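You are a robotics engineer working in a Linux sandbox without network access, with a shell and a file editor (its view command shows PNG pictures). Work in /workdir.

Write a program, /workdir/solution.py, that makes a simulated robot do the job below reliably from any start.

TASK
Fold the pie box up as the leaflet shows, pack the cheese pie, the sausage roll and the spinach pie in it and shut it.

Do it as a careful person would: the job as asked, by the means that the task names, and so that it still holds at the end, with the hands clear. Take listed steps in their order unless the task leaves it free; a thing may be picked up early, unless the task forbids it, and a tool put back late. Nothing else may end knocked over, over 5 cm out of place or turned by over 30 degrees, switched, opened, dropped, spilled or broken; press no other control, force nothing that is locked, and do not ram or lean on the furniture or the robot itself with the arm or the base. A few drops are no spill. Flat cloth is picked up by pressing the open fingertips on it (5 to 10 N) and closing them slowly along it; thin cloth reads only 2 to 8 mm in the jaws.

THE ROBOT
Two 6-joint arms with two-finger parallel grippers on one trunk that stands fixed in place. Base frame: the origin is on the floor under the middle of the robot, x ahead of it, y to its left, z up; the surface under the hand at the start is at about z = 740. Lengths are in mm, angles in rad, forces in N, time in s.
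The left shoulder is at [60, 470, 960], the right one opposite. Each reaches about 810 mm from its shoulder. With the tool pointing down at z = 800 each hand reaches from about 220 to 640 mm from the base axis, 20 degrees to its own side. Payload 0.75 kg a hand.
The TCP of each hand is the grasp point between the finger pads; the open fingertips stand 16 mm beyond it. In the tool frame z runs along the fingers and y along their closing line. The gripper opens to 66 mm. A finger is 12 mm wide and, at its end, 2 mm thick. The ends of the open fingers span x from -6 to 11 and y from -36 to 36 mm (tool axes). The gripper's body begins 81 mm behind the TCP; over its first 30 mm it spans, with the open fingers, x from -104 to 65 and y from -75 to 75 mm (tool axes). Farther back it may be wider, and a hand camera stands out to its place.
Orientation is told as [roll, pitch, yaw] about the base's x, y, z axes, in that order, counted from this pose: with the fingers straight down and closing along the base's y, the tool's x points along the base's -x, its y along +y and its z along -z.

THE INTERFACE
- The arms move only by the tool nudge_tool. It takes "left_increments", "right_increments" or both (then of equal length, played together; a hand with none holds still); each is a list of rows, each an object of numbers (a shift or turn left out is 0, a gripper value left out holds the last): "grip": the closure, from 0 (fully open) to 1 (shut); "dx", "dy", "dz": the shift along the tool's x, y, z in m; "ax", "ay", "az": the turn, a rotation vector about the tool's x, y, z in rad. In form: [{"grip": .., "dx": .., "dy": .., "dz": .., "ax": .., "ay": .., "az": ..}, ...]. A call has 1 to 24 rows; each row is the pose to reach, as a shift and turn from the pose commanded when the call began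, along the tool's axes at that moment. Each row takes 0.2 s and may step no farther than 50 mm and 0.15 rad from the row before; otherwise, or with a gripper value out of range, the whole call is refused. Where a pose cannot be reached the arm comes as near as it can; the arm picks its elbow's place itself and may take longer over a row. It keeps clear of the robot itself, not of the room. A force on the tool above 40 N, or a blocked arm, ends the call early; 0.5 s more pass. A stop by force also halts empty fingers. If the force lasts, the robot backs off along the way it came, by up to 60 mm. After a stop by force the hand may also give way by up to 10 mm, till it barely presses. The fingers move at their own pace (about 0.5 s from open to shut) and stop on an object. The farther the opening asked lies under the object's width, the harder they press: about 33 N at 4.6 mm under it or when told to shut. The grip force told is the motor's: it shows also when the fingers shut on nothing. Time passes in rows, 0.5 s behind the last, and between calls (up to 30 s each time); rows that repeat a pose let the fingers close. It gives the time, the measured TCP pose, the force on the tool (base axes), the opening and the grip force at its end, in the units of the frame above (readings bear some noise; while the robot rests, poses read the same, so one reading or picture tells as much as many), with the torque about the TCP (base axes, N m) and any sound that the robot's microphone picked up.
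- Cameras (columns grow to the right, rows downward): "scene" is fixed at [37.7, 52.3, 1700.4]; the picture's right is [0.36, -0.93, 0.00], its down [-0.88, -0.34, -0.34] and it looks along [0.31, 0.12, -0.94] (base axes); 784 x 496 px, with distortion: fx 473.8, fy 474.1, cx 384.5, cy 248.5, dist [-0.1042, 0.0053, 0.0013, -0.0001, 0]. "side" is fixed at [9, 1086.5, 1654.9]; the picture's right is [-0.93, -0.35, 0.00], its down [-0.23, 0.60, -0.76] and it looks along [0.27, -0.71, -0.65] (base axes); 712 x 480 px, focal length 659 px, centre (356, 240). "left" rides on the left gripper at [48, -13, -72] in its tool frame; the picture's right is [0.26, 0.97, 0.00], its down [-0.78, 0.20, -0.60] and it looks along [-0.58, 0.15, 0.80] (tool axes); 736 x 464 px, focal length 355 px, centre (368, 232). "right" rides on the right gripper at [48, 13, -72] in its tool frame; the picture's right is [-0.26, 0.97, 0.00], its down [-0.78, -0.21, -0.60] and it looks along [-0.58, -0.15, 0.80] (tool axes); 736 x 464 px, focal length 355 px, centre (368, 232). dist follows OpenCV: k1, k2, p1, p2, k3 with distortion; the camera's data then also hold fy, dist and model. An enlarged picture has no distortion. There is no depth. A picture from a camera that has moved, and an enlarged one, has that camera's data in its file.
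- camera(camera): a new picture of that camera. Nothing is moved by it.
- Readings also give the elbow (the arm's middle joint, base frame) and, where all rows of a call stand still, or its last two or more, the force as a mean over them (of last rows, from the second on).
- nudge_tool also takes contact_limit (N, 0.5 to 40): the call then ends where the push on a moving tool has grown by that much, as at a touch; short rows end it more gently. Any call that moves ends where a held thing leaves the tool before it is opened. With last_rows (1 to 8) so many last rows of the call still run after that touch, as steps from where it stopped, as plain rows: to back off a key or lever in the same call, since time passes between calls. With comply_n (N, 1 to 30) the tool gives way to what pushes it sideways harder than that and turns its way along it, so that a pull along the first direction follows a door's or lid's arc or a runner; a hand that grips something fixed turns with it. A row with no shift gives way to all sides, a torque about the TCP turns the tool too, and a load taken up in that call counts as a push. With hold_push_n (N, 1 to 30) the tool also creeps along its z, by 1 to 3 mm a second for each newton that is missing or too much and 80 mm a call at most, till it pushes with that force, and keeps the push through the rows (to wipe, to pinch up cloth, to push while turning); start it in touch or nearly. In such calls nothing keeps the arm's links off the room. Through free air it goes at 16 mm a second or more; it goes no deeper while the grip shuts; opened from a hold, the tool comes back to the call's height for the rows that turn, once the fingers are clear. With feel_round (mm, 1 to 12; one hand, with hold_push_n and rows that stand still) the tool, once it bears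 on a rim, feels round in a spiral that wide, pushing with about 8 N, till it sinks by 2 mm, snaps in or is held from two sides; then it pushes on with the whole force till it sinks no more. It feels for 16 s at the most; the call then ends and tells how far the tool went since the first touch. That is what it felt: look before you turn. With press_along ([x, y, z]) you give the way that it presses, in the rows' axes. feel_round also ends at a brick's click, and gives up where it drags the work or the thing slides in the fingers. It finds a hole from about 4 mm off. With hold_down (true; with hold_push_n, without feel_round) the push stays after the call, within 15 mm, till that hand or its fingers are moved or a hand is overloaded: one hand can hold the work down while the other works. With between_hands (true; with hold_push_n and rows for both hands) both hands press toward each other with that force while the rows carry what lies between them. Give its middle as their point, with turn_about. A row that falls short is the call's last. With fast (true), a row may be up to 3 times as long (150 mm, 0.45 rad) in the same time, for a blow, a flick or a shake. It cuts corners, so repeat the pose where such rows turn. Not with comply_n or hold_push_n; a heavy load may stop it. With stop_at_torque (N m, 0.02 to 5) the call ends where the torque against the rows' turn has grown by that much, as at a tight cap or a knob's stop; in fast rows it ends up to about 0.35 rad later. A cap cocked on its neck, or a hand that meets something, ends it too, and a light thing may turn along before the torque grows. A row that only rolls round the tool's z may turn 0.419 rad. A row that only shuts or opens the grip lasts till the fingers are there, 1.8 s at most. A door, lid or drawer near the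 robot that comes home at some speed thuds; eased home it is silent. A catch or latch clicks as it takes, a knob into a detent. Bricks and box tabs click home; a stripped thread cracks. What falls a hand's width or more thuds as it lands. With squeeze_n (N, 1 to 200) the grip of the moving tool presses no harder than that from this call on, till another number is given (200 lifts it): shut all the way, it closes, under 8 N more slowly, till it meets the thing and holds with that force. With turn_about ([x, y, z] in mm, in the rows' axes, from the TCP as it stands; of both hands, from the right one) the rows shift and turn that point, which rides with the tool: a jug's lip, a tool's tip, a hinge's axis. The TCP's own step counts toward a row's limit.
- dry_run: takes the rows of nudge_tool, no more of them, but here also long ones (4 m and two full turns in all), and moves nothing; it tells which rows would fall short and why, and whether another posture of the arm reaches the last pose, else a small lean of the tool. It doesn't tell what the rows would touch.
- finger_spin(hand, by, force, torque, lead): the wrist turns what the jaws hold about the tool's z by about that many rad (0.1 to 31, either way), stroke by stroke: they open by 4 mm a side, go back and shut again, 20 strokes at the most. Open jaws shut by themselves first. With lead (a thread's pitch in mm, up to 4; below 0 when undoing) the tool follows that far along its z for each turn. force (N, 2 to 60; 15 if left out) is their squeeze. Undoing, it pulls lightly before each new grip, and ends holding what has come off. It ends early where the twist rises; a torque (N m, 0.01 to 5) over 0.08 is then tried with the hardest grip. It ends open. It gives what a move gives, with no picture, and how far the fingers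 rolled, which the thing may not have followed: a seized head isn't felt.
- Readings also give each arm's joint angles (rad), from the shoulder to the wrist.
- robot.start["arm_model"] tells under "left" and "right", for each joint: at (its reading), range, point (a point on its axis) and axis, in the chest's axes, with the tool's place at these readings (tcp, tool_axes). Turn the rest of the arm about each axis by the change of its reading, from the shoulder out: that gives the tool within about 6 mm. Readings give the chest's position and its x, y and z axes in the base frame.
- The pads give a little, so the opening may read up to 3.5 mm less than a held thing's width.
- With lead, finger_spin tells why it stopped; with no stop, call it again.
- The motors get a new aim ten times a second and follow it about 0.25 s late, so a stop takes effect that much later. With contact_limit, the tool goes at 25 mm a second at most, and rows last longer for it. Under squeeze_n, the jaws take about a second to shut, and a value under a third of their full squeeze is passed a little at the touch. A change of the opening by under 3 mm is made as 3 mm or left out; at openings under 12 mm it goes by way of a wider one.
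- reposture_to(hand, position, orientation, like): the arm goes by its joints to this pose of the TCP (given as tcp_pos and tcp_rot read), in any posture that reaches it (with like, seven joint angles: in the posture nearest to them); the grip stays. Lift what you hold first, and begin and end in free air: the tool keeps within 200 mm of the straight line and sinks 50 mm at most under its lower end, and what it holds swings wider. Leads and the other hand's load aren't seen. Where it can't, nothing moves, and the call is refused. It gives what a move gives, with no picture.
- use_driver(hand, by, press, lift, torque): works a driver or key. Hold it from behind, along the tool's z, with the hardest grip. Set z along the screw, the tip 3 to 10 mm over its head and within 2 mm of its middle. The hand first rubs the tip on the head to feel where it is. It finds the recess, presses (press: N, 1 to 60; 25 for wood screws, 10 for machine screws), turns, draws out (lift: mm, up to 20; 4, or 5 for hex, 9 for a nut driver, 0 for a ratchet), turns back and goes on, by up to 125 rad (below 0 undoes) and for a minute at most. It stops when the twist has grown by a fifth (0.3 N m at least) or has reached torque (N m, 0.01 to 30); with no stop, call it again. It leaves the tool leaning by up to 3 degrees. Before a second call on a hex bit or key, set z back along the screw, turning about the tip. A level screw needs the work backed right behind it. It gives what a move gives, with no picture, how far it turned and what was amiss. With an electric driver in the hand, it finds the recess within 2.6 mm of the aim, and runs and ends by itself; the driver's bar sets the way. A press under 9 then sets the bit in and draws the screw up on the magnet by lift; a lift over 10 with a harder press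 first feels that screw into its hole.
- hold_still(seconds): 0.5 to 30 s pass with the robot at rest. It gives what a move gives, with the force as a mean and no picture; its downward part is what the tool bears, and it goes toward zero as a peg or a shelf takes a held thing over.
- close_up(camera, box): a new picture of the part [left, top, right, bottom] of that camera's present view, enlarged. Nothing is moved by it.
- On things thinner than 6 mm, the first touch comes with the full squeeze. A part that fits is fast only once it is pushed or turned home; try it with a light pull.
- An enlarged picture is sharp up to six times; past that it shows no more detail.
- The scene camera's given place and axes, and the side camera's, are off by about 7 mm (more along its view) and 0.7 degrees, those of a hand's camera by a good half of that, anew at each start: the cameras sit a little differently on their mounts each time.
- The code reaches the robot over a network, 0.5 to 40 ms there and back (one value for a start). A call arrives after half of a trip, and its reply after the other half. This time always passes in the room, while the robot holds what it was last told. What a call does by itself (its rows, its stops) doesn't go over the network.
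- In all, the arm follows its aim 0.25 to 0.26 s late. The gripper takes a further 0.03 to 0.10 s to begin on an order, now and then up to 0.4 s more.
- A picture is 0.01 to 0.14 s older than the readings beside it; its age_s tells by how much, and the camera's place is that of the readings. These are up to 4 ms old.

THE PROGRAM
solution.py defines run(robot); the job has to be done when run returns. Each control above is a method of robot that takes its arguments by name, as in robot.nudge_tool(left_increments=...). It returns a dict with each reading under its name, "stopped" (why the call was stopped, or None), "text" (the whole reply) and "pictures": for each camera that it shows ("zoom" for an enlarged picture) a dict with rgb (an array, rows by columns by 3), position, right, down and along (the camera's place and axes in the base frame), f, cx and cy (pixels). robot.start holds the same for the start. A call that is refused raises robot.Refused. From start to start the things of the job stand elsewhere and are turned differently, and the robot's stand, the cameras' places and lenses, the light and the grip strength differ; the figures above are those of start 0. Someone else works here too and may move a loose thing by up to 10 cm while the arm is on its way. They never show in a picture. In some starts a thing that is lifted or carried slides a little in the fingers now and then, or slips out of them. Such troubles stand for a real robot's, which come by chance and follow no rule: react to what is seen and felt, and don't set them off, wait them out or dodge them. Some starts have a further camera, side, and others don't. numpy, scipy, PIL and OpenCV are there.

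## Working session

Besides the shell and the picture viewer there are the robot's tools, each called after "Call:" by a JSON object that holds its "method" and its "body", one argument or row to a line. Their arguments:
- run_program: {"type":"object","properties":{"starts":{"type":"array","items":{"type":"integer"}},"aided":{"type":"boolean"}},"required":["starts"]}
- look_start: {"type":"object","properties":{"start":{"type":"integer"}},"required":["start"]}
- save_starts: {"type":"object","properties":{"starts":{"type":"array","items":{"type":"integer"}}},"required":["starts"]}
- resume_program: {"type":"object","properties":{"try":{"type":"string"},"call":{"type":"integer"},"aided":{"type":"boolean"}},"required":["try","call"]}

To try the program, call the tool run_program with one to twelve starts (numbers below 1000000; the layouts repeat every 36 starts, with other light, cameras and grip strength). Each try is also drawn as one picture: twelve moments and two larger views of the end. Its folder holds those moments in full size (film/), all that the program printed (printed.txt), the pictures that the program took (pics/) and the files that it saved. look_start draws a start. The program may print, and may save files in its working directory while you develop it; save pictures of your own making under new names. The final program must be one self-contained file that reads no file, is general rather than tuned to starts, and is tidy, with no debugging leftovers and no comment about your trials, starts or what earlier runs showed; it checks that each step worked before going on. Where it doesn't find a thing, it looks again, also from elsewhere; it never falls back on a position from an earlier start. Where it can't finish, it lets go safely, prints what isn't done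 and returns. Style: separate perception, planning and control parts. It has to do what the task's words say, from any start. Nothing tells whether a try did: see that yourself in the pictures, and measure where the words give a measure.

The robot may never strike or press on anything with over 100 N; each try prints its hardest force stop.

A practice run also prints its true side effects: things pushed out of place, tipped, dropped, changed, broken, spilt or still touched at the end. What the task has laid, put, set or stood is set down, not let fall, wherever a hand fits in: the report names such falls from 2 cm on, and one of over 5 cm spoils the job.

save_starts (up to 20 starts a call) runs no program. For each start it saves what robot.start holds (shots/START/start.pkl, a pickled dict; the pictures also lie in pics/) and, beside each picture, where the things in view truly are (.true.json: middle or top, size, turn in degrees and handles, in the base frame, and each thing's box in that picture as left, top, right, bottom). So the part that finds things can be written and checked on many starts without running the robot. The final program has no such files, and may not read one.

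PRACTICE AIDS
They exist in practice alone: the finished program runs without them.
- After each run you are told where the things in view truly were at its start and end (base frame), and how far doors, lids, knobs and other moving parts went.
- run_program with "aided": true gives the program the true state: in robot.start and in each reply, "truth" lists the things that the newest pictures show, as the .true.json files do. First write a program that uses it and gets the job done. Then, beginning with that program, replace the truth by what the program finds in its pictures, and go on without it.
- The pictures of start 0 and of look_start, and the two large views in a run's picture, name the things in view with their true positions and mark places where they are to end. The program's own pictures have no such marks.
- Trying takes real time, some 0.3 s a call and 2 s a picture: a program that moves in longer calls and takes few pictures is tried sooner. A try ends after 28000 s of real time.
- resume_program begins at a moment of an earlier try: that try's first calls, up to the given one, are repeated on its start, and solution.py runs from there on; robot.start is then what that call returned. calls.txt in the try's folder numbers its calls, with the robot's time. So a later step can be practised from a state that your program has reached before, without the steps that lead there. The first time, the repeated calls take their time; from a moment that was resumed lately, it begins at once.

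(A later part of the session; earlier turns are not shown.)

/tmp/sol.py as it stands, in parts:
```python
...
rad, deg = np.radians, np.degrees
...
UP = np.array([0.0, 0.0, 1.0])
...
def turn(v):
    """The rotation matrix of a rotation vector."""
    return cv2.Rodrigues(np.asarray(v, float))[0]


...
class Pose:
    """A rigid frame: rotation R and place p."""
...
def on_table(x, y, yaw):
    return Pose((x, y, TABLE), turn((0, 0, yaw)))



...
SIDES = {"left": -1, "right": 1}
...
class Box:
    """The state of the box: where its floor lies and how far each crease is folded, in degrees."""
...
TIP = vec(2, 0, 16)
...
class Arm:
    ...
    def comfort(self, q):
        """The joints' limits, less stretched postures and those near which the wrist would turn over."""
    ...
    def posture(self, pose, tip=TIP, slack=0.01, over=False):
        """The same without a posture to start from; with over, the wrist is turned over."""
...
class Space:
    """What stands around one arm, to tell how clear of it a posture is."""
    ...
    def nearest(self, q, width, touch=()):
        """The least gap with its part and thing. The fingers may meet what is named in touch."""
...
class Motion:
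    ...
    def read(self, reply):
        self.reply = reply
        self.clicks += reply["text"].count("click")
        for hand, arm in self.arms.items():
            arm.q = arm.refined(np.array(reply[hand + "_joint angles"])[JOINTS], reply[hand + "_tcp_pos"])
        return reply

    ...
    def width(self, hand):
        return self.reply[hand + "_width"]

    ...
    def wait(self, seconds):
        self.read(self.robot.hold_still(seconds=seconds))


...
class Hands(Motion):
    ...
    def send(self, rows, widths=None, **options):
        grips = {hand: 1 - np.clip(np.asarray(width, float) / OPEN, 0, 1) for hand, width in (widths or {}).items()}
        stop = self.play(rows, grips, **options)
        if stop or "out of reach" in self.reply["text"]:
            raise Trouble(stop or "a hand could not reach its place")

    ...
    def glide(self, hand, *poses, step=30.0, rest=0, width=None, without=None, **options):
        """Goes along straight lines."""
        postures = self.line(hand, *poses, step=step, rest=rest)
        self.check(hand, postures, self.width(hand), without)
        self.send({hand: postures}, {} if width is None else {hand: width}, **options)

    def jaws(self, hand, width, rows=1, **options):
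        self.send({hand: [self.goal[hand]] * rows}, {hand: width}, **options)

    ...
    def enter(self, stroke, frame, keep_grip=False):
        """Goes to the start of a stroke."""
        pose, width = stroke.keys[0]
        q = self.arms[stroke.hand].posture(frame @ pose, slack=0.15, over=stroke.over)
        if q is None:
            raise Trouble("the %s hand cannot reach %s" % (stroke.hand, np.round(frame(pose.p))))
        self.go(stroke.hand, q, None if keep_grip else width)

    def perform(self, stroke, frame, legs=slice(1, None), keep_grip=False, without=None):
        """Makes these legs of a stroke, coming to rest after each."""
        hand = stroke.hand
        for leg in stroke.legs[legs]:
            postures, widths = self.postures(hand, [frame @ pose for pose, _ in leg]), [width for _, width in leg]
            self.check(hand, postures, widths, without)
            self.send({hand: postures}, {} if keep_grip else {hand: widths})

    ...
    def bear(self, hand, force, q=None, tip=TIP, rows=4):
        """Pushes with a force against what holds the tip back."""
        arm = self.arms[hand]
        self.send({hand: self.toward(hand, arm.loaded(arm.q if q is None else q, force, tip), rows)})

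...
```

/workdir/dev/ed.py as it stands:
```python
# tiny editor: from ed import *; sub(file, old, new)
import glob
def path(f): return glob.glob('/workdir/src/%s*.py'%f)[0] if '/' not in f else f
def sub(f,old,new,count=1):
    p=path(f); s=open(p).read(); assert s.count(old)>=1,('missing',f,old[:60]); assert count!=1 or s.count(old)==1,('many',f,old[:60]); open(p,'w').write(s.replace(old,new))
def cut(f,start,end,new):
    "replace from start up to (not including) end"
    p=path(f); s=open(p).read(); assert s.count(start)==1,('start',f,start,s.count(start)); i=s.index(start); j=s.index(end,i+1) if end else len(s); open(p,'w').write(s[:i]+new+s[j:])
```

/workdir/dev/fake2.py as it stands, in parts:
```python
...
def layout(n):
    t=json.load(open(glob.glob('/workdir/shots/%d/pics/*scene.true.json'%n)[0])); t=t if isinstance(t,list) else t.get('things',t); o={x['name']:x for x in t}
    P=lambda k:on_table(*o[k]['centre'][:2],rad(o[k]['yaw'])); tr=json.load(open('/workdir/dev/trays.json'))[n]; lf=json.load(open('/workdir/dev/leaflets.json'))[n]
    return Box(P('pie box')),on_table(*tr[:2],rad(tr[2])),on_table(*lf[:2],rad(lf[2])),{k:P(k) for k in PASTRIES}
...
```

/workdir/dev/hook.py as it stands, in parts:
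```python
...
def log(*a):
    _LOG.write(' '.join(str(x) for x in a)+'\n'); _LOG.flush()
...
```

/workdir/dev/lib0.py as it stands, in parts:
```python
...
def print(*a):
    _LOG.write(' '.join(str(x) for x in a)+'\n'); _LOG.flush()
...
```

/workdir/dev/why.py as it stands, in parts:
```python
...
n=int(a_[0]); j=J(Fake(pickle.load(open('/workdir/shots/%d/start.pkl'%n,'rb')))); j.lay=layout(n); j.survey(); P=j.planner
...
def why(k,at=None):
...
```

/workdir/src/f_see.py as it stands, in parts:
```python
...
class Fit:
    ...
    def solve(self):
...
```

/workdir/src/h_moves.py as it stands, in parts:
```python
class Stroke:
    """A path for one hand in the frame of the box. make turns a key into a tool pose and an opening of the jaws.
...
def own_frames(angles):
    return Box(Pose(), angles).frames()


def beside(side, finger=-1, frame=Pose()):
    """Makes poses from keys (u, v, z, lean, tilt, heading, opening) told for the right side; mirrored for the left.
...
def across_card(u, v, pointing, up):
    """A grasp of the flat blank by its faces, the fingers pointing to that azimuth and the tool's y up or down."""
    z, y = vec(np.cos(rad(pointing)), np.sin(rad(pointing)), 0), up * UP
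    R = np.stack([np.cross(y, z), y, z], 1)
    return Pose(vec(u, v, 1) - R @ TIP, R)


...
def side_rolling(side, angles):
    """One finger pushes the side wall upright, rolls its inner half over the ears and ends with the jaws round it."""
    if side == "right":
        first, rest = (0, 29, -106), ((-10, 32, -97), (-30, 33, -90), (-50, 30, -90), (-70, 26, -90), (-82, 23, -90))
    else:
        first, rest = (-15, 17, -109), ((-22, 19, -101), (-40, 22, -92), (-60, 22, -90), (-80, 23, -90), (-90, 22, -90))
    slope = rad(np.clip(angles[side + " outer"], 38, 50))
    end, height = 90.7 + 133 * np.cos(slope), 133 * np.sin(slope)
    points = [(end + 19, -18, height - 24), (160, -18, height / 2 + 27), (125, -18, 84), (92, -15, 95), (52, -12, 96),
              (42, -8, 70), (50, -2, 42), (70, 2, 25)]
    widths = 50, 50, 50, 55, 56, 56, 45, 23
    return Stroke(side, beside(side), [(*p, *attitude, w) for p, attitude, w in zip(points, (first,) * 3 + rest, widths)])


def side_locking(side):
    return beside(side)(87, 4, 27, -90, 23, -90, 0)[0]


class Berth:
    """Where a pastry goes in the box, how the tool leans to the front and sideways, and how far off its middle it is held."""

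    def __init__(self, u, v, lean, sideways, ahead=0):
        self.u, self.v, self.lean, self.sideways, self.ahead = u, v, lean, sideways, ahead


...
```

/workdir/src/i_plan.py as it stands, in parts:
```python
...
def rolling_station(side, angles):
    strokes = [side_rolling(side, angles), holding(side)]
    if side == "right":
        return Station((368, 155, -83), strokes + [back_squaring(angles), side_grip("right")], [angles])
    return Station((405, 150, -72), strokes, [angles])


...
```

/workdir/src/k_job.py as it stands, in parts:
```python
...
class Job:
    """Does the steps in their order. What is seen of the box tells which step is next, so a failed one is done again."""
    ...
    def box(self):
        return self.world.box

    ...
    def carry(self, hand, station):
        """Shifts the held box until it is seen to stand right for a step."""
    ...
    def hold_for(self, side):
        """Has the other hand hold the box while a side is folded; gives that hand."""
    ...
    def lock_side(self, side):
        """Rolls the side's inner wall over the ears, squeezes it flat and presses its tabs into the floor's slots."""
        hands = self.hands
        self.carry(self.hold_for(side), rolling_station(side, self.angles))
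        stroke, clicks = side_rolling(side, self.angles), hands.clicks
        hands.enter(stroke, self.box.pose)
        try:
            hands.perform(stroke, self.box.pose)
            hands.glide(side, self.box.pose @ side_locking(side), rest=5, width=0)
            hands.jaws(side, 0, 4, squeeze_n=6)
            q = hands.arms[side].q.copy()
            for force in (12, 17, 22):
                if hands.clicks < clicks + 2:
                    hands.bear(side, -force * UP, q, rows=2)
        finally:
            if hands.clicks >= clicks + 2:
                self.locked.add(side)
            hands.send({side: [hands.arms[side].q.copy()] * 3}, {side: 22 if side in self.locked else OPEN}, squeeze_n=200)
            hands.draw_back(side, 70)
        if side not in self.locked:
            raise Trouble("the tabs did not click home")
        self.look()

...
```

```bash
cd /workdir && cat > /tmp/e.py <<'E'
import sys; sys.path.insert(0,'/workdir/dev')
from ed import *
cut('h_moves','    points = [(end + 19','class Berth','''    points = [(end + 19, -18, height - 24), (160, -18, height / 2 + 27), (125, -18, 84), (92, -15, 95), (52, -12, 96),
              (42, -8, 70), (50, -2, 42), (60, 0, 22), (68, 2, 13)]
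    widths = 50, 50, 50, 55, 56, 56, 45, 34, 26
    attitudes = (first,) * 3 + rest + rest[-1:]
    return Stroke(side, beside(side), [(*p, *attitude, w) for p, attitude, w in zip(points, attitudes, widths)])


def side_locking(side, height=14, rock=0):
    """The tool that squeezes the doubled wall. Rocked outward, it rubs the inner wall upward."""
    pose = beside(side)(87, 4, height, -90, 23, -90, 0)[0]
    return Pose(pose(TIP), turn((0, SIDES[side] * rad(rock), 0)) @ pose.R) @ Pose(-TIP)


''')
sub('k_job','''            hands.glide(side, self.box.pose @ side_locking(side), rest=5, width=0)
''','''            for height in (14, 8):
                hands.glide(side, self.box.pose @ side_locking(side, height), rest=5, width=0)
                if hands.width(side) < 9:
                    break
                hands.jaws(side, 26, 3)
''')
E
python3 /tmp/e.py && ./mk from=64:1:228 stop="fold the left back"
```

```text
(no output)
```

Call:
{"method": "resume_program", "body": {
  "try": "064_start1",
  "call": 228,
  "aided": true
}}

```text
start 1: the program ran to its end; ended at 439 s after 29 calls; force stops 0; side effects: pie box front is still touched; picture: runs/065_start1/film.png
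truly, at the start (base frame, mm): pie box middle [371.0, 172.0, 741.0], turned -96.0 degrees; cheese pie middle [526.0, -306.0, 754.0], turned 54.0 degrees; pie box inside top [375.0, 171.0, 742.0], turned -96.0 degrees; sausage roll middle [455.0, -255.0, 755.0], turned 54.0 degrees; spinach pie middle [383.0, -203.0, 754.0], turned 54.0 degrees; pastry tray middle [455.0, -255.0, 744.0], turned 54.0 degrees; pie box front wall middle [281.0, 181.0, 741.0], turned to 0.0 degrees (shut 90.0, open 0.0); pie box right front ear middle [271.0, 67.0, 741.0], turned to -0.0 degrees (shut 90.0, open 0.0); pie box right outer wall middle [359.0, 49.0, 741.0], turned to -0.0 degrees (shut 90.0, open 0.0); pie box right wall top middle [356.0, 15.0, 741.0], turned to 0.0 degrees (shut 90.0, open 0.0); pie box back wall middle [461.0, 163.0, 741.0], turned to -0.0 degrees (shut 90.0, open 0.0); pie box right back ear middle [448.0, 49.0, 741.0], turned to 0.0 degrees (shut 90.0, open 0.0); pie box right inner wall middle [352.0, -18.0, 741.0], turned to 0.0 degrees (shut 90.0, open 0.0); pie box left front ear middle [294.0, 294.0, 741.0], turned to -0.0 degrees (shut 90.0, open 0.0); pie box left outer wall middle [383.0, 294.0, 741.0], turned to -0.0 degrees (shut 90.0, open 0.0); pie box left back ear middle [471.0, 277.0, 741.0], turned to 0.0 degrees (shut 90.0, open 0.0)
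truly, at the end (base frame, mm): pie box middle [372.0, 144.0, 742.0], turned -82.0 degrees; cheese pie middle [526.0, -306.0, 754.0], turned 54.0 degrees; pie box inside top [376.0, 144.0, 743.0], turned -82.0 degrees; sausage roll middle [455.0, -255.0, 755.0], turned 54.0 degrees; spinach pie middle [383.0, -203.0, 754.0], turned 54.0 degrees; pie box right wall top middle [384.0, 55.0, 805.0], turned to 87.7 degrees (shut 90.0, open 0.0); pie box front wall middle [314.0, 135.0, 773.0], turned to 90.3 degrees (shut 90.0, open 0.0); pie box right front ear middle [352.0, 51.0, 771.0], turned to 89.5 degrees (shut 90.0, open 0.0); pie box right inner wall middle [384.0, 58.0, 774.0], turned to 92.6 degrees (shut 90.0, open 0.0); pie box right outer wall middle [384.0, 53.0, 773.0], turned to 89.6 degrees (shut 90.0, open 0.0); pie box left front ear middle [298.0, 249.0, 773.0], turned to 0.5 degrees (shut 90.0, open 0.0); pie box right back ear middle [418.0, 60.0, 773.0], turned to 89.5 degrees (shut 90.0, open 0.0); pie box right lid wing middle [451.0, 46.0, 863.0], turned to 0.7 degrees (shut 90.0, open 0.0); pie box left outer wall middle [355.0, 265.0, 743.0], turned to 0.2 degrees (shut 90.0, open 0.0); pie box back wall middle [431.0, 152.0, 774.0], turned to 87.1 degrees (shut 90.0, open 0.0); pie box lid middle [436.0, 152.0, 863.0], turned to -0.0 degrees (shut 90.0, open 0.0)
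truly, parts that move: pie box front wall turns from 90 (shut) to 0 (open) degrees: 0 at the start, 0 to 143.6 on the way, 90.3 at the end; pie box right front ear turns from 90 (shut) to 0 (open) degrees: -0 at the start, -6.4 to 148.7 on the way, 89.5 at the end; pie box right outer wall turns from 90 (shut) to 0 (open) degrees: -0 at the start, -3.4 to 90.4 on the way, 89.6 at the end; pie box right wall top turns from 90 (shut) to 0 (open) degrees: 0 at the start, -0.1 to 102.3 on the way, 87.7 at the end; pie box back wall turns from 90 (shut) to 0 (open) degrees: -0 at the start, -0 to 147.3 on the way, 87.1 at the end; pie box right back ear turns from 90 (shut) to 0 (open) degrees: 0 at the start, -20.2 to 159.7 on the way, 89.5 at the end; pie box right inner wall turns from 90 (shut) to 0 (open) degrees: 0 at the start, 0 to 106.7 on the way, 92.6 at the end; pie box left front ear turns from 90 (shut) to 0 (open) degrees: -0 at the start, -26.8 to 55.2 on the way, 0.5 at the end
```

```bash
cd /workdir && ./st 65 'roll'
```

```text
065_start1
== roll and lock the right side  #229 t400 cpu1 box(367,143,-83) FW=85 BW=87 LBE=4 RFE=88 RBE=89 RO=47
 #230 l[10 -23 169] w40 F[5 3 -0] box(367,143,-83) 
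 #235 l[-36 -56 42] w1 F[-2 -1 2] box(368,143,-83) FW=86 BW=86 
 #236 l[-36 -54 42] w1 F[-2 -2 2] box(367,142,-83) FW=90 BW=84 
 #237 r[231 -14 76] w50 F[4 -4 0] box(367,141,-83) 
 #238 r[217 -19 64] w50 F[3 -3 2] box(368,141,-83) 
 #239 r[179 -18 66] w50 F[4 -4 1] box(368,141,-83) RO=59
 #240 r[143 -19 73] w50 F[3 -5 1] box(368,141,-83) RFE=89 RO=75
 #241 r[114 -11 78] w56 F[4 -3 1] box(368,141,-83) RFE=90 RBE=90 RO=90 RT=4
 #242 r[77 -4 84] w56 F[6 -4 3] box(370,143,-82) RBE=91 RT=41 RI=12
 #243 r[66 -3 64] w56 F[5 -4 2] box(370,143,-82) RT=73 
 #244 r[69 0 42] w45 F[6 -4 4] box(370,143,-82) BW=85 RBE=90 RT=95 RI=25
 #245 r[76 3 24] w34 F[7 -5 3] box(371,144,-82) BW=86 RT=100 RI=47
 #246 r[81 2 12] w26 F[6 -4 2] box(371,144,-82) RT=102 RI=61
 #247 r[88 2 12] w5 F[7 -6 1] box(372,144,-82) BW=85 RT=74 RI=107
 #248 r[88 3 13] w6 F[8 -6 2] box(372,144,-82) RI=106
 #249 r[89 2 8] w6 F[-4 3 10] box(372,144,-82) BW=86 RT=88 RI=93  heard: click, click
 #250 r[89 2 6] w22 F[0 0 -3] box(372,144,-82) BW=87 
```

```bash
cd /workdir && for s in 17 8 18 1 5; do echo "start $s: $(grep -o 'BW=[0-9]*\|^== [a-z ]*' runs/064_start$s/log.txt | sed 's/BW=//; s/== \(.\)[a-z]* the \(.*\)/|\1:\2/' | uniq | head -62 | tr '\n' ' ' | sed 's/  */ /g')"; done; ./st 64:8,18,1,5 'raise the back wall' 1 | grep -A9 'LBE=4[0-9]' | cut -c1-120
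```

```text
start 17: |f:things |r:back wall 43 88 89 132 146 145 109 86 84 |r:front wall 84 81 80 79 78 |f:right back ear in 78 77 85 93 79 66 65 |f:right front ear in 65 |r:right side 65 |s:back wall upright 65 66 91 92 84 == roll and lock the right side 84 83 82 83 84 == roll and lock the right side 84 
start 8: |f:things |r:back wall 43 88 89 133 146 147 107 88 86 |r:front wall 86 83 82 81 |f:right back ear in 81 80 85 94 84 68 66 |f:right front ear in 66 |r:right side 66 67 |s:back wall upright 67 92 86 == roll and lock the right side 86 85 84 85 86 85 87 |f:left back ear in 87 88 |f:left front ear in 88 |r:left side 88 == roll and lock the left side 88 |p:cheese pie 88 89 |p:cheese pie 89 |p:spinach pie 89 |p:sausage roll 89 |f:lid 89 |f:tuck flap 
start 18: |f:things |r:back wall 43 89 134 146 147 108 91 87 86 |r:front wall 86 83 82 81 80 |f:right back ear in 80 84 92 87 67 65 64 |f:right front ear in 64 |r:right side 64 |s:back wall upright 64 65 92 87 == roll and lock the right side 87 86 85 86 87 |f:left back ear in 87 88 |f:left front ear in 88 |r:left side 88 == roll and lock the left side 88 |p:cheese pie 88 89 |p:spinach pie 89 |p:sausage roll 89 |f:lid 89 |f:tuck flap 89 90 |f:lid 
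start 1: |f:things |r:back wall 43 89 134 146 147 108 89 87 |r:front wall 87 84 82 81 80 |f:right back ear in 80 89 95 93 85 68 67 66 |f:right front ear in 66 |r:right side 66 67 |s:back wall upright 67 92 87 == roll and lock the right side 87 86 85 86 85 == roll and lock the right side 85 84 85 86 92 87 
start 5: |f:things |r:back wall 43 89 134 146 147 108 90 87 |r:front wall 87 86 84 83 82 |f:right back ear in 82 88 94 90 67 66 |f:right front ear in 66 |r:right side 66 |s:back wall upright 66 67 91 87 == roll and lock the right side 87 86 85 86 85 == roll and lock the right side 85 84 85 87 92 91 92 87 
 #77 l[-114 92 24] w1 F[1 7 0] box(369,172,-96) LBE=42
 #78 l[-113 92 24] w1 F[0 6 -0] box(369,173,-96) 
 #79 l[-117 75 33] w1 F[-1 4 -3] box(368,173,-96) BW=43 LBE=25
 #80 l[-120 61 32] w1 F[0 1 3] box(369,174,-97) BW=89 LBE~0
 #83 l[-121 61 33] w1 F[2 -5 2] box(406,198,-107) 
 #84 l[-119 47 31] w1 F[-1 5 -3] box(412,196,-105) BW=134 LBE=-21
 #85 l[-118 45 30] w2 F[-1 5 2] box(406,195,-107) z5 tilt3 BW=146 LBE=-30 RBE=-8
 #86 box(400,199,-111) z7 tilt4 BW=147 LBE=-31 RBE=-20
 #87 l[-122 50 28] w1 F[2 -4 4] box(399,204,-115) z19 tilt6 BW=108 LBE=4 LT=6 RBE=-8
 #88 l[-122 51 30] w28 F[2 -1 2] box(398,208,-115) BW=89 LBE=5  LT~0
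--
 #76 l[-119 88 26] w1 F[1 5 0] box(350,234,-98) LBE=40
 #78 l[-125 69 34] w1 F[-1 3 1] box(350,235,-98) BW=43 LBE=24
 #79 l[-128 56 33] w1 F[-0 3 4] box(351,236,-99) BW=89 LBE~0
  look #81 v2 ag0.82/453 0.7s d[0 -2 2] r[2 -1 0] RFE-4
 #82 l[-127 53 33] w1 F[3 -5 4] box(405,245,-115) LBE=7
 #83 l[-126 42 32] w1 F[-2 5 -2] box(407,241,-113) BW=134 LBE=-18
 #84 l[-125 40 33] w2 F[-2 4 2] box(403,240,-114) BW=146 LBE=-26 RBE=-7
 #85 box(398,244,-116) z6 tilt3 BW=147 LBE=-29 RBE=-20
 #86 l[-128 45 29] w1 F[4 -4 4] box(401,246,-119) z25 tilt9 BW=108 LBE=4 LT=7 RBE=-8
 #87 l[-129 49 35] w28 F[-0 -0 0] box(399,249,-119) BW=91  LBE~0 LT~0
--
 #77 l[-113 83 26] w1 F[1 3 -1] box(310,177,-77) LBE=42
 #79 l[-119 65 34] w1 F[0 2 1] box(308,179,-78) BW=43 LBE=25
 #80 l[-121 53 33] w1 F[-0 1 4] box(307,180,-79) BW=89 LBE~0
 #83 l[-120 53 33] w1 F[1 -6 4] box(425,196,-107) 
 #84 l[-117 42 32] w1 F[-2 5 -1] box(428,195,-106) BW=134 LBE=-21
 #85 l[-117 39 30] w2 F[-0 5 2] box(425,194,-107) z2 tilt2 BW=146 LBE=-28 RBE=-7
 #86 box(417,198,-111) z6 tilt3 BW=147 LBE=-31 RBE=-20
 #87 l[-120 43 28] w1 F[3 -4 4] box(418,204,-115) z20 tilt7 BW=108 LBE=4 LT=6 RBE=-8
 #88 l[-119 45 31] w28 F[1 -2 3] box(416,208,-115) BW=90  LBE~0 LT~0
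 #89 l[-161 38 52] w28 F[1 1 -3] box(415,209,-113) BW=87 
--
 #96 l[-112 89 24] w1 F[0 5 1] box(339,173,-98) LBE=42
 #98 l[-120 71 32] w1 F[1 3 -1] box(338,173,-99) BW=43 LBE=25
 #99 l[-121 60 31] w1 F[1 -0 3] box(337,174,-99) BW=88 LBE~0
 #102 l[-122 53 31] w1 F[3 -4 3] box(412,206,-115) BW=89 LBE=11
 #103 l[-121 46 30] w1 F[-2 4 -3] box(418,199,-109) BW=133 LBE=-18
 #104 l[-118 43 29] w2 F[0 3 2] box(416,197,-109) z2 tilt2 BW=146 LBE=-26 RBE=-7
 #105 box(412,198,-111) z5 tilt3 BW=147 LBE=-29 RBE=-20
 #106 l[-122 48 27] w1 F[1 -5 4] box(413,203,-115) z21 tilt7 BW=107 LBE=5 LT=5 RBE=-8
 #107 l[-123 50 32] w28 F[-0 -0 -0] box(411,206,-115) BW=88 RBE=-7 LBE~0 LT~0
 #108 l[-165 41 52] w28 F[1 -1 -2] box(410,208,-114) BW=86 
```

```bash
cd /workdir && sed -n 1,200p dev/why.py | head -40; sed -n 1,60p dev/fake2.py
```

```text
import sys; a_=sys.argv[1:]; sys.argv=sys.argv[:1]; exec(open('/workdir/dev/fake2.py').read())
n=int(a_[0]); j=J(Fake(pickle.load(open('/workdir/shots/%d/start.pkl'%n,'rb')))); j.lay=layout(n); j.survey(); P=j.planner
A=dict(j.angles); S={}
S['back']=wall_station('back',A); A=dict(A,back=83); S['front']=wall_station('front',A); A=dict(A,front=90,back=80)
for side in('right','left'):
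    S['ear '+side]=ear_station(side,A); A={**A,side+' back ear':86,side+' front ear':86}; S['raise '+side]=raising_station(side,A); A={**A,side+' outer':48}; S['roll '+side]=rolling_station(side,A)
    A={**A,'back':90,**{side+' '+k:90 for k in('outer','top','inner')}}
S['pack']=packing_station(A); S['lid']=lid_station(A)
def why(k,at=None):
    s=S[k]; x,y,yaw=at or s.preferred; pose=on_table(x,y,rad(yaw))@s.lift; sp=P.spaces(14); print(k,x,y,yaw,'leeway',[round(P.leeway(h,pose,P.obstacles())) for h in s.shapes])
    for st in s.strokes:
        arm=P.arms[st.hand]; q=None; o=[]
        for tool,w in st.keys:
            q=arm.posture(pose@tool,slack=.06,over=st.over) if q is None else arm.solve(pose@tool,q,slack=.06)
            if q is None: o.append('NONE'); continue
            lo,hi=arm.comfort(q); m=np.minimum(q-lo,hi-q)*(500,500,250,150,200,150); g=sp[st.hand].nearest(q,w,('table',))
            o.append(('j%d:%.0f'%(m.argmin(),m.min()) if m.min()<20 else '.')+('%s/%s:%d'%(g[2],g[1],g[0]) if g[0]<16 else ''))
        if any(x!='.' for x in o): print('    ',st.hand,*o)
if 'quiet' in a_: pass
elif len(a_)>1: why(a_[1],tuple(map(float,a_[2:])) or None)
else:
    for k in S: why(k)
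# kinematic stand-in, beliefs taken as true: python3 dev/fake2.py 0 1 2 ...
import sys,os,pickle,json,glob,time,subprocess
subprocess.run(['/workdir/mk','final','out=/tmp/sol.py']); exec(open('/tmp/sol.py').read())
np.set_printoptions(precision=1,suppress=True)
class Fake:
    class Refused(Exception): pass
    def __init__(s,st):
        s.st=st; s.A={h:Arm(h,st) for h in HANDS}; s.q={h:s.A[h].home.copy() for h in HANDS}; s.w={h:66 for h in HANDS}; s.t=0; s.F={h:np.zeros(3) for h in HANDS}; s.obj=0
        [setattr(a,'comfort',lambda q,a=a:a.limits.T) for a in s.A.values()]; s.cmd={h:s.A[h].nominal(s.q[h]-s.A[h].lag(s.q[h],0)) for h in HANDS}; s.start={**st,**s.rep()}; s.start['pictures']=st['pictures']
    def rep(s,text=''):
        r={'time_s':s.t,'stopped':None,'text':text+' click'}
        for h in HANDS: r.update({h+'_joint angles':np.insert(s.q[h],2,0).tolist(),h+'_tcp_pos':s.A[h].nominal(s.q[h]).p,h+'_width':s.w[h],h+'_contact_force':s.F[h],h+'_finger_force':0})
        return r
    def to(s,h,P):
        q=s.A[h].solve(P,s.q[h],slack=.02)
        if q is None: return h+' hand out of reach'
        q=q+s.A[h].lag(q,0); s.cmd[h]=P
        A=s.A[h]; tip=min((vec(2,y*s.w[h]/2,16) for y in(-1,1)),key=lambda t:A.nominal(q)(t)[2]); p=A.nominal(q)(tip); s.F[h]=np.zeros(3)
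        if p[2]<TABLE+1:
            an=A.nominal(s.q[h])(tip); an[2]=TABLE+1; C=np.stack([A.nominal(A.loaded(q,e,tip))(tip)-p for e in np.eye(3)],1)
            for _ in range(60):
                F=np.linalg.solve(C,an-p)
                if norm(F[:2])<=1.3*F[2]: break
                an[:2]-=0.7*unit(F[:2])
            q=A.loaded(q,F,tip); s.F[h]=F
        s.q[h]=q; return ''
    def nudge_tool(s,hold_push_n=None,**k):
        t=''
        for h in HANDS:
            c=s.cmd[h]
            for r in k.get(h+'_increments',[]):
                t+=s.to(h,c@Pose([1000*r[x] for x in('dx','dy','dz')],turn([r[x] for x in('ax','ay','az')]))); s.w[h]=66*(1-r['grip']) if 'grip' in r else s.w[h]
            if hold_push_n and h+'_increments' in k:
                P=s.A[h].nominal(s.q[h]); z=min(P((2,y*s.w[h]/2,16))[2] for y in(-1,1))
                if z<TABLE+22: s.to(h,s.cmd[h]+vec(0,0,TABLE+2-z))
        s.t+=0.5+0.2*len(k.get('left_increments') or k['right_increments']); return s.rep(t)
    def reposture_to(s,hand,position,orientation,like=None): s.t+=.7; s.q[hand]=np.array(like)[JOINTS]; return s.rep(s.to(hand,Pose(position,Rotation.from_euler('xyz',orientation).as_matrix()@FINGERS_DOWN)))
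    def hold_still(s,seconds): s.t+=seconds; return s.rep()
import traceback
class J(Job):
    TRIES=2
    def survey(s):
        w=s.world; w.box,w.tray,w.leaflet,pies=s.lay; w.pastries=dict(pies); reach=np.vstack(outlines(s.box)); w.near_edge=reach[:,0].min()
        w.leaflet=w.leaflet@Pose((max(0,w.leaflet.inverse()(reach)[:,0].max()+4),0,0)); s.surveyed=True; s.o=[]; w.table_end=on_table(0,TRAY.placed(w.tray).points[:,1].min(),0)
        for h in HANDS:
            n=len(list(s.planner.viewpoints(h)))
            if n<5: s.o.append('views %s %d'%(h,n))
    def perceive(s,box,*a): return box.but({'back':79}) if box.angles['back']==84 else box
    def find_pastries(s): pass
    def spot(s,h,n): return s.world.pastries[n]
    def feel(s,*a): pass
    def attempt(s,name,step,creases):
        t=time.time()
        def g():
            try: step()
            except Exception as e: s.o.append('\n   !! %s: %s %s\n  '%(name,e,'<'.join(f.name for f in traceback.extract_tb(e.__traceback__)[:0:-1]))); raise
        b=s.box; super().attempt(name,g,creases)
        if b is None or not close_to(b.pose,s.box.pose,3,1): f=s.holds.get('left') or s.holds.get('right'); p=f.flat if f else s.box.pose; s.o.append('%s(%d,%d,%d)'%(''.join(w[0] for w in name.split() if w!='the'),*p.p[:2],round(deg(Box(p).yaw))))
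        if time.time()-t>6: s.o.append('[%.0fs]'%(time.time()-t))
def layout(n):
```

```bash
cd /workdir && cat > /tmp/t.py <<'E'
import sys; sys.argv=['x','17','quiet']; exec(open('/workdir/dev/why.py').read())
arm=P.arms['left']; sp=Space(arm,{})
for wall in ('back','front'):
  for g in ([(-119,87,-27),(-114,87,-27),(-114,90,-20),(-114,92,-15),(-114,95,-20)] if wall=='back' else [(-118,-94,23),(-114,-94,23),(-114,-94,15)]):
    for ang in [(156,-32),(160,-30),(160,-26),(156,-26),(165,-32),(152,-26),(146,-27)]:
        ear='left %s ear'%wall
        tool=own_frames({wall:ang[0],ear:ang[1]})[ear]@across_card(*g,-1 if wall=='back' else 1)+2*UP
        o=[]
        for at in [(415,195,-104),(415,230,-112),(439,195,-104)]:
            pose=on_table(at[0],at[1],rad(at[2])); q=None
            for a in [(90,0),(135,-22)]:
                t=own_frames({wall:a[0],ear:a[1]})[ear]@across_card(*g,-1 if wall=='back' else 1)+2*UP
                q=arm.posture(pose@t,slack=.06,over=True) if q is None else arm.solve(pose@t,q,slack=.06)
            q=None if q is None else arm.solve(pose@tool,q,slack=.06)
            if q is None: o.append('NONE'); continue
            lo,hi=arm.comfort(q); m=np.minimum(q-lo,hi-q)*(500,500,250,150,200,150); n=sp.nearest(q,0,('table',))
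            o.append('j%d:%.0f %s:%.0f'%(m.argmin(),m.min(),n[1],n[0]))
        print(wall,g,ang,'%.0f'%deg(np.arccos(np.cos(rad(ang[0]))*np.cos(rad(ang[1])))),o)
E
python3 /tmp/t.py 2>&1 | head -70
```

```text
back (-119, 87, -27) (156, -32) 141 ['j4:152 rail:25', 'j4:122 rail:25', 'j4:147 rail:25']
back (-119, 87, -27) (160, -30) 144 ['j4:152 rail:17', 'j4:123 rail:17', 'j4:148 rail:17']
back (-119, 87, -27) (160, -26) 148 ['j4:142 rail:7', 'j4:114 rail:7', 'j4:139 rail:7']
back (-119, 87, -27) (156, -26) 145 ['j4:140 rail:11', 'j4:111 rail:11', 'j4:137 rail:11']
back (-119, 87, -27) (165, -32) 145 ['j4:146 rail:17', 'j4:131 rail:17', 'j4:149 rail:17']
back (-119, 87, -27) (152, -26) 143 ['j4:137 rail:14', 'j4:107 rail:14', 'j4:133 rail:14']
back (-119, 87, -27) (146, -27) 138 ['j4:131 rail:21', 'j4:100 rail:21', 'j4:125 rail:21']
back (-114, 87, -27) (156, -32) 141 ['j4:151 rail:22', 'j4:124 rail:22', 'j4:149 rail:22']
back (-114, 87, -27) (160, -30) 144 ['j4:151 rail:14', 'j4:125 rail:14', 'j4:149 rail:14']
back (-114, 87, -27) (160, -26) 148 ['j4:144 rail:5', 'j4:116 rail:5', 'j4:141 rail:5']
back (-114, 87, -27) (156, -26) 145 ['j4:142 rail:9', 'j4:113 rail:9', 'j4:138 rail:9']
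back (-114, 87, -27) (165, -32) 145 ['j4:144 rail:15', 'j4:133 rail:15', 'j4:147 rail:15']
back (-114, 87, -27) (152, -26) 143 ['j4:139 rail:12', 'j4:109 rail:12', 'j4:134 rail:12']
back (-114, 87, -27) (146, -27) 138 ['j4:133 rail:19', 'j4:102 rail:19', 'j4:127 rail:19']
back (-114, 90, -20) (156, -32) 141 ['j4:128 rail:20', 'j4:97 rail:20', 'j4:122 rail:20']
back (-114, 90, -20) (160, -30) 144 ['j4:130 rail:12', 'j4:100 rail:12', 'j4:125 rail:12']
back (-114, 90, -20) (160, -26) 148 ['j4:122 rail:3', 'j4:92 rail:3', 'j4:117 rail:3']
back (-114, 90, -20) (156, -26) 145 ['j4:118 rail:6', 'j4:88 rail:6', 'j4:113 rail:6']
back (-114, 90, -20) (165, -32) 145 ['j4:140 rail:14', 'j4:111 rail:14', 'j4:136 rail:14']
back (-114, 90, -20) (152, -26) 143 ['j4:113 rail:9', 'j4:82 rail:9', 'j4:107 rail:9']
back (-114, 90, -20) (146, -27) 138 ['j4:105 rail:15', 'j4:72 rail:15', 'j4:98 rail:15']
back (-114, 92, -15) (156, -32) 141 ['j4:109 rail:17', 'j4:77 rail:17', 'j4:102 rail:17']
back (-114, 92, -15) (160, -30) 144 ['j4:113 rail:10', 'j4:81 rail:10', 'j4:107 rail:10']
back (-114, 92, -15) (160, -26) 148 ['j4:105 rail:1', 'j4:74 rail:1', 'j4:100 rail:1']
back (-114, 92, -15) (156, -26) 145 ['j4:100 rail:4', 'j4:68 rail:4', 'j4:94 rail:4']
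back (-114, 92, -15) (165, -32) 145 ['j4:124 rail:12', 'j4:93 rail:12', 'j4:118 rail:12']
back (-114, 92, -15) (152, -26) 143 ['j4:94 rail:6', 'j4:62 rail:6', 'j4:87 rail:6']
back (-114, 92, -15) (146, -27) 138 ['j4:85 rail:12', 'j4:51 rail:12', 'j4:77 rail:12']
back (-114, 95, -20) (156, -32) 141 ['j4:129 rail:22', 'j4:97 rail:22', 'j4:122 rail:22']
back (-114, 95, -20) (160, -30) 144 ['j4:131 rail:14', 'j4:100 rail:14', 'j4:126 rail:14']
back (-114, 95, -20) (160, -26) 148 ['j4:122 rail:5', 'j4:93 rail:5', 'j4:118 rail:5']
back (-114, 95, -20) (156, -26) 145 ['j4:119 rail:8', 'j4:88 rail:8', 'j4:113 rail:8']
back (-114, 95, -20) (165, -32) 145 ['j4:141 rail:15', 'j4:111 rail:15', 'j4:136 rail:15']
back (-114, 95, -20) (152, -26) 143 ['j4:114 rail:11', 'j4:82 rail:11', 'j4:108 rail:11']
back (-114, 95, -20) (146, -27) 138 ['j4:106 rail:18', 'j4:73 rail:18', 'j4:99 rail:18']
front (-118, -94, 23) (156, -32) 141 ['j4:97 rail:25', 'j4:65 rail:25', 'j4:88 rail:25']
front (-118, -94, 23) (160, -30) 144 ['j4:81 rail:17', 'j4:49 rail:17', 'j4:72 rail:17']
front (-118, -94, 23) (160, -26) 148 ['j4:69 rail:7', 'j4:36 rail:7', 'j4:60 rail:7']
front (-118, -94, 23) (156, -26) 145 ['j4:78 rail:11', 'j4:45 rail:11', 'j4:69 rail:11']
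front (-118, -94, 23) (165, -32) 145 ['j4:76 rail:18', 'j4:43 rail:18', 'j4:66 rail:18']
front (-118, -94, 23) (152, -26) 143 ['j4:86 rail:14', 'j4:53 rail:14', 'j4:77 rail:14']
front (-118, -94, 23) (146, -27) 138 ['j4:101 rail:22', 'j4:69 rail:22', 'j4:93 rail:22']
front (-114, -94, 23) (156, -32) 141 ['j4:98 rail:23', 'j4:67 rail:23', 'j4:89 rail:23']
front (-114, -94, 23) (160, -30) 144 ['j4:83 rail:15', 'j4:51 rail:15', 'j4:73 rail:15']
front (-114, -94, 23) (160, -26) 148 ['j4:70 rail:6', 'j4:38 rail:6', 'j4:61 rail:6']
front (-114, -94, 23) (156, -26) 145 ['j4:79 rail:9', 'j4:46 rail:9', 'j4:70 rail:9']
front (-114, -94, 23) (165, -32) 145 ['j4:77 rail:16', 'j4:45 rail:16', 'j4:67 rail:16']
front (-114, -94, 23) (152, -26) 143 ['j4:87 rail:13', 'j4:55 rail:13', 'j4:78 rail:13']
front (-114, -94, 23) (146, -27) 138 ['j4:102 rail:20', 'j4:70 rail:20', 'j4:94 rail:20']
front (-114, -94, 15) (156, -32) 141 ['j4:113 rail:18', 'j4:82 rail:18', 'j4:106 rail:18']
front (-114, -94, 15) (160, -30) 144 ['j4:99 rail:11', 'j4:68 rail:11', 'j4:92 rail:11']
front (-114, -94, 15) (160, -26) 148 ['j4:86 rail:2', 'j4:54 rail:2', 'j4:78 rail:2']
front (-114, -94, 15) (156, -26) 145 ['j4:92 rail:4', 'j4:60 rail:4', 'j4:85 rail:4']
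front (-114, -94, 15) (165, -32) 145 ['j4:97 rail:13', 'j4:65 rail:13', 'j4:89 rail:13']
front (-114, -94, 15) (152, -26) 143 ['j4:98 rail:7', 'j4:66 rail:7', 'j4:91 rail:7']
front (-114, -94, 15) (146, -27) 138 ['j4:109 rail:13', 'j4:78 rail:13', 'j4:103 rail:13']
```

```bash
cd /workdir && cat > /tmp/x.py <<'E'
def _lock(self, side):
    hands = self.hands
    self.carry(self.hold_for(side), rolling_station(side, self.angles))
    stroke, clicks = side_rolling(side, self.angles), hands.clicks
    hands.enter(stroke, self.box.pose)
    hands.perform(stroke, self.box.pose)
    hands.glide(side, self.box.pose @ side_locking(side, 14), rest=5, width=0)
    for sq,force in ((6,14),(10,22),(15,30)):
        hands.jaws(side, 14, 2)
        hands.glide(side, self.box.pose @ side_locking(side, 40), rest=1)
        hands.jaws(side, 0, 6, squeeze_n=sq)
        q = hands.arms[side].q.copy(); log('squeeze',sq); self.last=''
        hands.bear(side, -force * UP, q, rows=4); self.last=''
        hands.bear(side, -force*1.5 * UP, q, rows=4); self.last=''
        hands.send({side: [hands.arms[side].q.copy()] * 3}, {side: 14}, squeeze_n=200)
        if hands.clicks>clicks: raise StopIteration
    hands.glide(side, self.box.pose @ side_locking(side, 80), rest=1)
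    top=lambda z:self.box.pose@beside(side,0)(87.5,4,z,-90,10,0,0)[0]
    hands.glide(side, top(80), rest=2, width=0)
    hands.glide(side, top(68), rest=2)
    for force in (12,22,32):
        self.last=''; hands.bear(side, -force * UP, rows=3); hands.wait(2)
        if hands.clicks>clicks: break
    raise StopIteration
Job.lock_side=_lock
E
./mk from=64:17:242 with=/tmp/x.py
cat > /tmp/t.py <<'E'
import sys; sys.argv=['x','17','quiet']; exec(open('/workdir/dev/why.py').read())
arm=P.arms['left']; wall='front'; ear='left front ear'
for g in [(-118,-94,23),(-114,-94,23),(-114,-90,27)]:
    for ang in [(146,-27),(152,-29),(156,-30),(156,-32),(160,-32)]:
        o=[]
        for at in [(415,195,-104)]:
            pose=on_table(at[0],at[1],rad(at[2])); q=None
            for a in [(90,0),(135,-22),ang]:
                t=own_frames({wall:a[0],ear:a[1]})[ear]@across_card(*g,1)+2*UP
                q=arm.posture(pose@t,slack=.06,over=True) if q is None else arm.solve(pose@t,q,slack=.06)
                sp=Space(arm,{},Box(pose,{'back':83})); n=sp.nearest(q,0,('table',)); o.append('%s/%s:%.0f'%(n[1],n[2],n[0]))
        print(wall,g,ang,o)
E
python3 /tmp/t.py
```

```text
front (-118, -94, 23) (146, -27) ['camera/table:16', 'rail/table:21', 'housing/left wing:13']
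front (-118, -94, 23) (152, -29) ['camera/table:16', 'rail/table:21', 'housing/left wing:9']
front (-118, -94, 23) (156, -30) ['camera/table:16', 'rail/table:21', 'housing/left wing:12']
front (-118, -94, 23) (156, -32) ['camera/table:16', 'rail/table:21', 'housing/left wing:10']
front (-118, -94, 23) (160, -32) ['camera/table:16', 'rail/table:21', 'housing/left wing:12']
front (-114, -94, 23) (146, -27) ['camera/table:16', 'rail/table:20', 'housing/left wing:11']
front (-114, -94, 23) (152, -29) ['camera/table:16', 'rail/table:20', 'housing/left wing:8']
front (-114, -94, 23) (156, -30) ['camera/table:16', 'rail/table:20', 'housing/left wing:9']
front (-114, -94, 23) (156, -32) ['camera/table:16', 'rail/table:20', 'housing/left wing:8']
front (-114, -94, 23) (160, -32) ['camera/table:16', 'rail/table:20', 'housing/left wing:9']
front (-114, -90, 27) (146, -27) ['camera/table:19', 'housing/left wing:16', 'housing/left wing:5']
front (-114, -90, 27) (152, -29) ['camera/table:19', 'housing/left wing:16', 'housing/left wing:3']
front (-114, -90, 27) (156, -30) ['camera/table:19', 'housing/left wing:16', 'housing/left wing:5']
front (-114, -90, 27) (156, -32) ['camera/table:19', 'housing/left wing:16', 'housing/left wing:4']
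front (-114, -90, 27) (160, -32) ['camera/table:19', 'housing/left wing:16', 'housing/left wing:4']
```

Call:
{"method": "resume_program", "body": {
  "try": "064_start17",
  "call": 242,
  "aided": true
}}

```text
start 17: the program ran to its end; ended at 448 s after 28 calls; force stops 0; side effects: pie box front is still touched; picture: runs/066_start17/film.png
truly, at the start (base frame, mm): pie box middle [318.0, 54.0, 741.0], turned -116.0 degrees; cheese pie middle [270.0, -235.0, 755.0], turned -105.0 degrees; pie box inside top [322.0, 52.0, 742.0], turned -116.0 degrees; sausage roll middle [355.0, -258.0, 756.0], turned -105.0 degrees; spinach pie middle [440.0, -280.0, 755.0], turned -105.0 degrees; pie box back wall middle [399.0, 13.0, 741.0], turned to 0.0 degrees (shut 90.0, open 0.0); pastry tray middle [355.0, -257.0, 745.0], turned -105.0 degrees; pie box right back ear middle [347.0, -89.0, 741.0], turned to 0.0 degrees (shut 90.0, open 0.0); pie box right outer wall middle [264.0, -57.0, 741.0], turned to 0.1 degrees (shut 90.0, open 0.0); pie box left back ear middle [449.0, 116.0, 741.0], turned to 0.0 degrees (shut 90.0, open 0.0); pie box front wall middle [238.0, 94.0, 741.0], turned to -0.0 degrees (shut 90.0, open 0.0); pie box lid middle [479.0, -27.0, 741.0], turned to 0.0 degrees (shut 90.0, open 0.0); pie box left outer wall middle [373.0, 164.0, 741.0], turned to -0.0 degrees (shut 90.0, open 0.0); pie box right wall top middle [248.0, -87.0, 741.0], turned to -0.1 degrees (shut 90.0, open 0.0); pie box right front ear middle [188.0, -9.0, 741.0], turned to -0.0 degrees (shut 90.0, open 0.0); pie box right lid wing middle [433.0, -123.0, 741.0], turned to 0.0 degrees (shut 90.0, open 0.0)
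truly, at the end (base frame, mm): pie box middle [374.0, 143.0, 741.0], turned -83.0 degrees; cheese pie middle [283.0, -210.0, 754.0], turned -112.0 degrees; pie box inside top [378.0, 143.0, 742.0], turned -83.0 degrees; sausage roll middle [365.0, -242.0, 755.0], turned -111.0 degrees; spinach pie middle [447.0, -275.0, 754.0], turned -111.0 degrees; pie box right outer wall middle [386.0, 52.0, 773.0], turned to 89.6 degrees (shut 90.0, open 0.0); pie box right inner wall middle [385.0, 57.0, 774.0], turned to 92.4 degrees (shut 90.0, open 0.0); pie box right front ear middle [353.0, 51.0, 772.0], turned to 89.5 degrees (shut 90.0, open 0.0); pie box right wall top middle [385.0, 55.0, 805.0], turned to 87.0 degrees (shut 90.0, open 0.0); pie box right back ear middle [419.0, 59.0, 773.0], turned to 89.5 degrees (shut 90.0, open 0.0); pie box front wall middle [316.0, 135.0, 773.0], turned to 89.8 degrees (shut 90.0, open 0.0); pie box left front ear middle [302.0, 249.0, 772.0], turned to 0.5 degrees (shut 90.0, open 0.0); pie box left outer wall middle [359.0, 265.0, 741.0], turned to 0.1 degrees (shut 90.0, open 0.0); pie box back wall middle [434.0, 150.0, 773.0], turned to 87.0 degrees (shut 90.0, open 0.0); pie box right lid wing middle [452.0, 45.0, 864.0], turned to 0.2 degrees (shut 90.0, open 0.0); pie box left wall top middle [354.0, 299.0, 742.0], turned to 1.1 degrees (shut 90.0, open 0.0)
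truly, parts that move: pie box back wall turns from 90 (shut) to 0 (open) degrees: 0 at the start, 0 to 145.7 on the way, 87 at the end; pie box right back ear turns from 90 (shut) to 0 (open) degrees: 0 at the start, -10.2 to 158.2 on the way, 89.5 at the end; pie box right outer wall turns from 90 (shut) to 0 (open) degrees: 0.1 at the start, -2.1 to 90.4 on the way, 89.6 at the end; pie box left back ear turns from 90 (shut) to 0 (open) degrees: 0 at the start, -25.8 to 41.4 on the way, 3 at the end; pie box front wall turns from 90 (shut) to 0 (open) degrees: -0 at the start, -0 to 142.4 on the way, 89.8 at the end; pie box lid turns from 90 (shut) to 0 (open) degrees: 0 at the start, -0.3 to 2 on the way, -0.3 at the end; pie box left outer wall turns from 90 (shut) to 0 (open) degrees: -0 at the start, -0.6 to 1.9 on the way, 0.1 at the end; pie box right wall top turns from 90 (shut) to 0 (open) degrees: -0.1 at the start, -0.2 to 94.9 on the way, 87 at the end
```

```bash
cd /workdir && ./st 66 'roll' | tail -32
```

```text
066_start17
== roll and lock the right side  #243 t406 cpu1 box(373,145,-82) FW=84 BW=84 RFE=89 RBE=89 RO=46
 #244 l[-5 -46 132] w40 F[4 2 -0] box(373,145,-82) 
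 #249 l[-41 -62 44] w1 F[-3 -2 2] box(375,145,-82) FW=85 BW=83 
 #250 l[-42 -59 43] w1 F[-2 -2 2] box(373,145,-82) FW=90 BW=82 
 #253 r[178 -24 63] w50 F[4 -3 2] box(373,145,-82) RO=59
 #254 r[143 -24 73] w50 F[4 -5 1] box(373,145,-82) RO=74
 #255 r[112 -15 81] w56 F[2 -2 1] box(373,145,-82) RFE=90 RBE=90 RO=90
 #256 r[77 -10 83] w56 F[6 -3 2] box(375,147,-81) RT=40 RI=13
 #257 r[66 -8 63] w56 F[6 -3 2] box(375,147,-81) RT=62 RI=25
 #258 r[68 -5 42] w45 F[6 -4 2] box(376,147,-81) BW=83 RBE=92 RT=84 RI=38
 #259 r[75 -4 22] w34 F[7 -4 2] box(376,148,-81) BW=84 RBE=89 RO=89 RT=90 RI=59
 #260 r[77 -3 16] w25 F[-1 1 3] box(377,148,-80) BW=85 RBE=90 RO=90 RT=95 RI=65
 #261 r[87 -3 15] w6 F[8 -5 3] box(378,149,-80) BW=84 RT=73 RI=107
 #262 r[86 -1 14] w14 F[8 -5 1] box(378,148,-81) RI=106
 #263 r[83 0 45] w14 F[-7 5 -2] box(377,148,-81) 
 #264 r[86 1 44] w6 F[-3 2 0] box(377,148,-81) RT=76 RI=104
squeeze 6
 #265 r[87 -3 30] w6 F[-5 3 8] box(376,145,-82) BW=86 RT=88 RI=92  heard: click, click
 #266 r[87 -6 17] w6 F[-4 2 7] box(374,143,-83) BW=87 
 #267 r[87 -7 15] w14 F[0 -0 -3] box(374,143,-83) RT=87 
!! roll and lock the right side:  _lock
END t448 cpu2 box(374,143,-83) FW=90 BW=87 RFE=90 RBE=90 RO=90 RT=87 RI=92
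```

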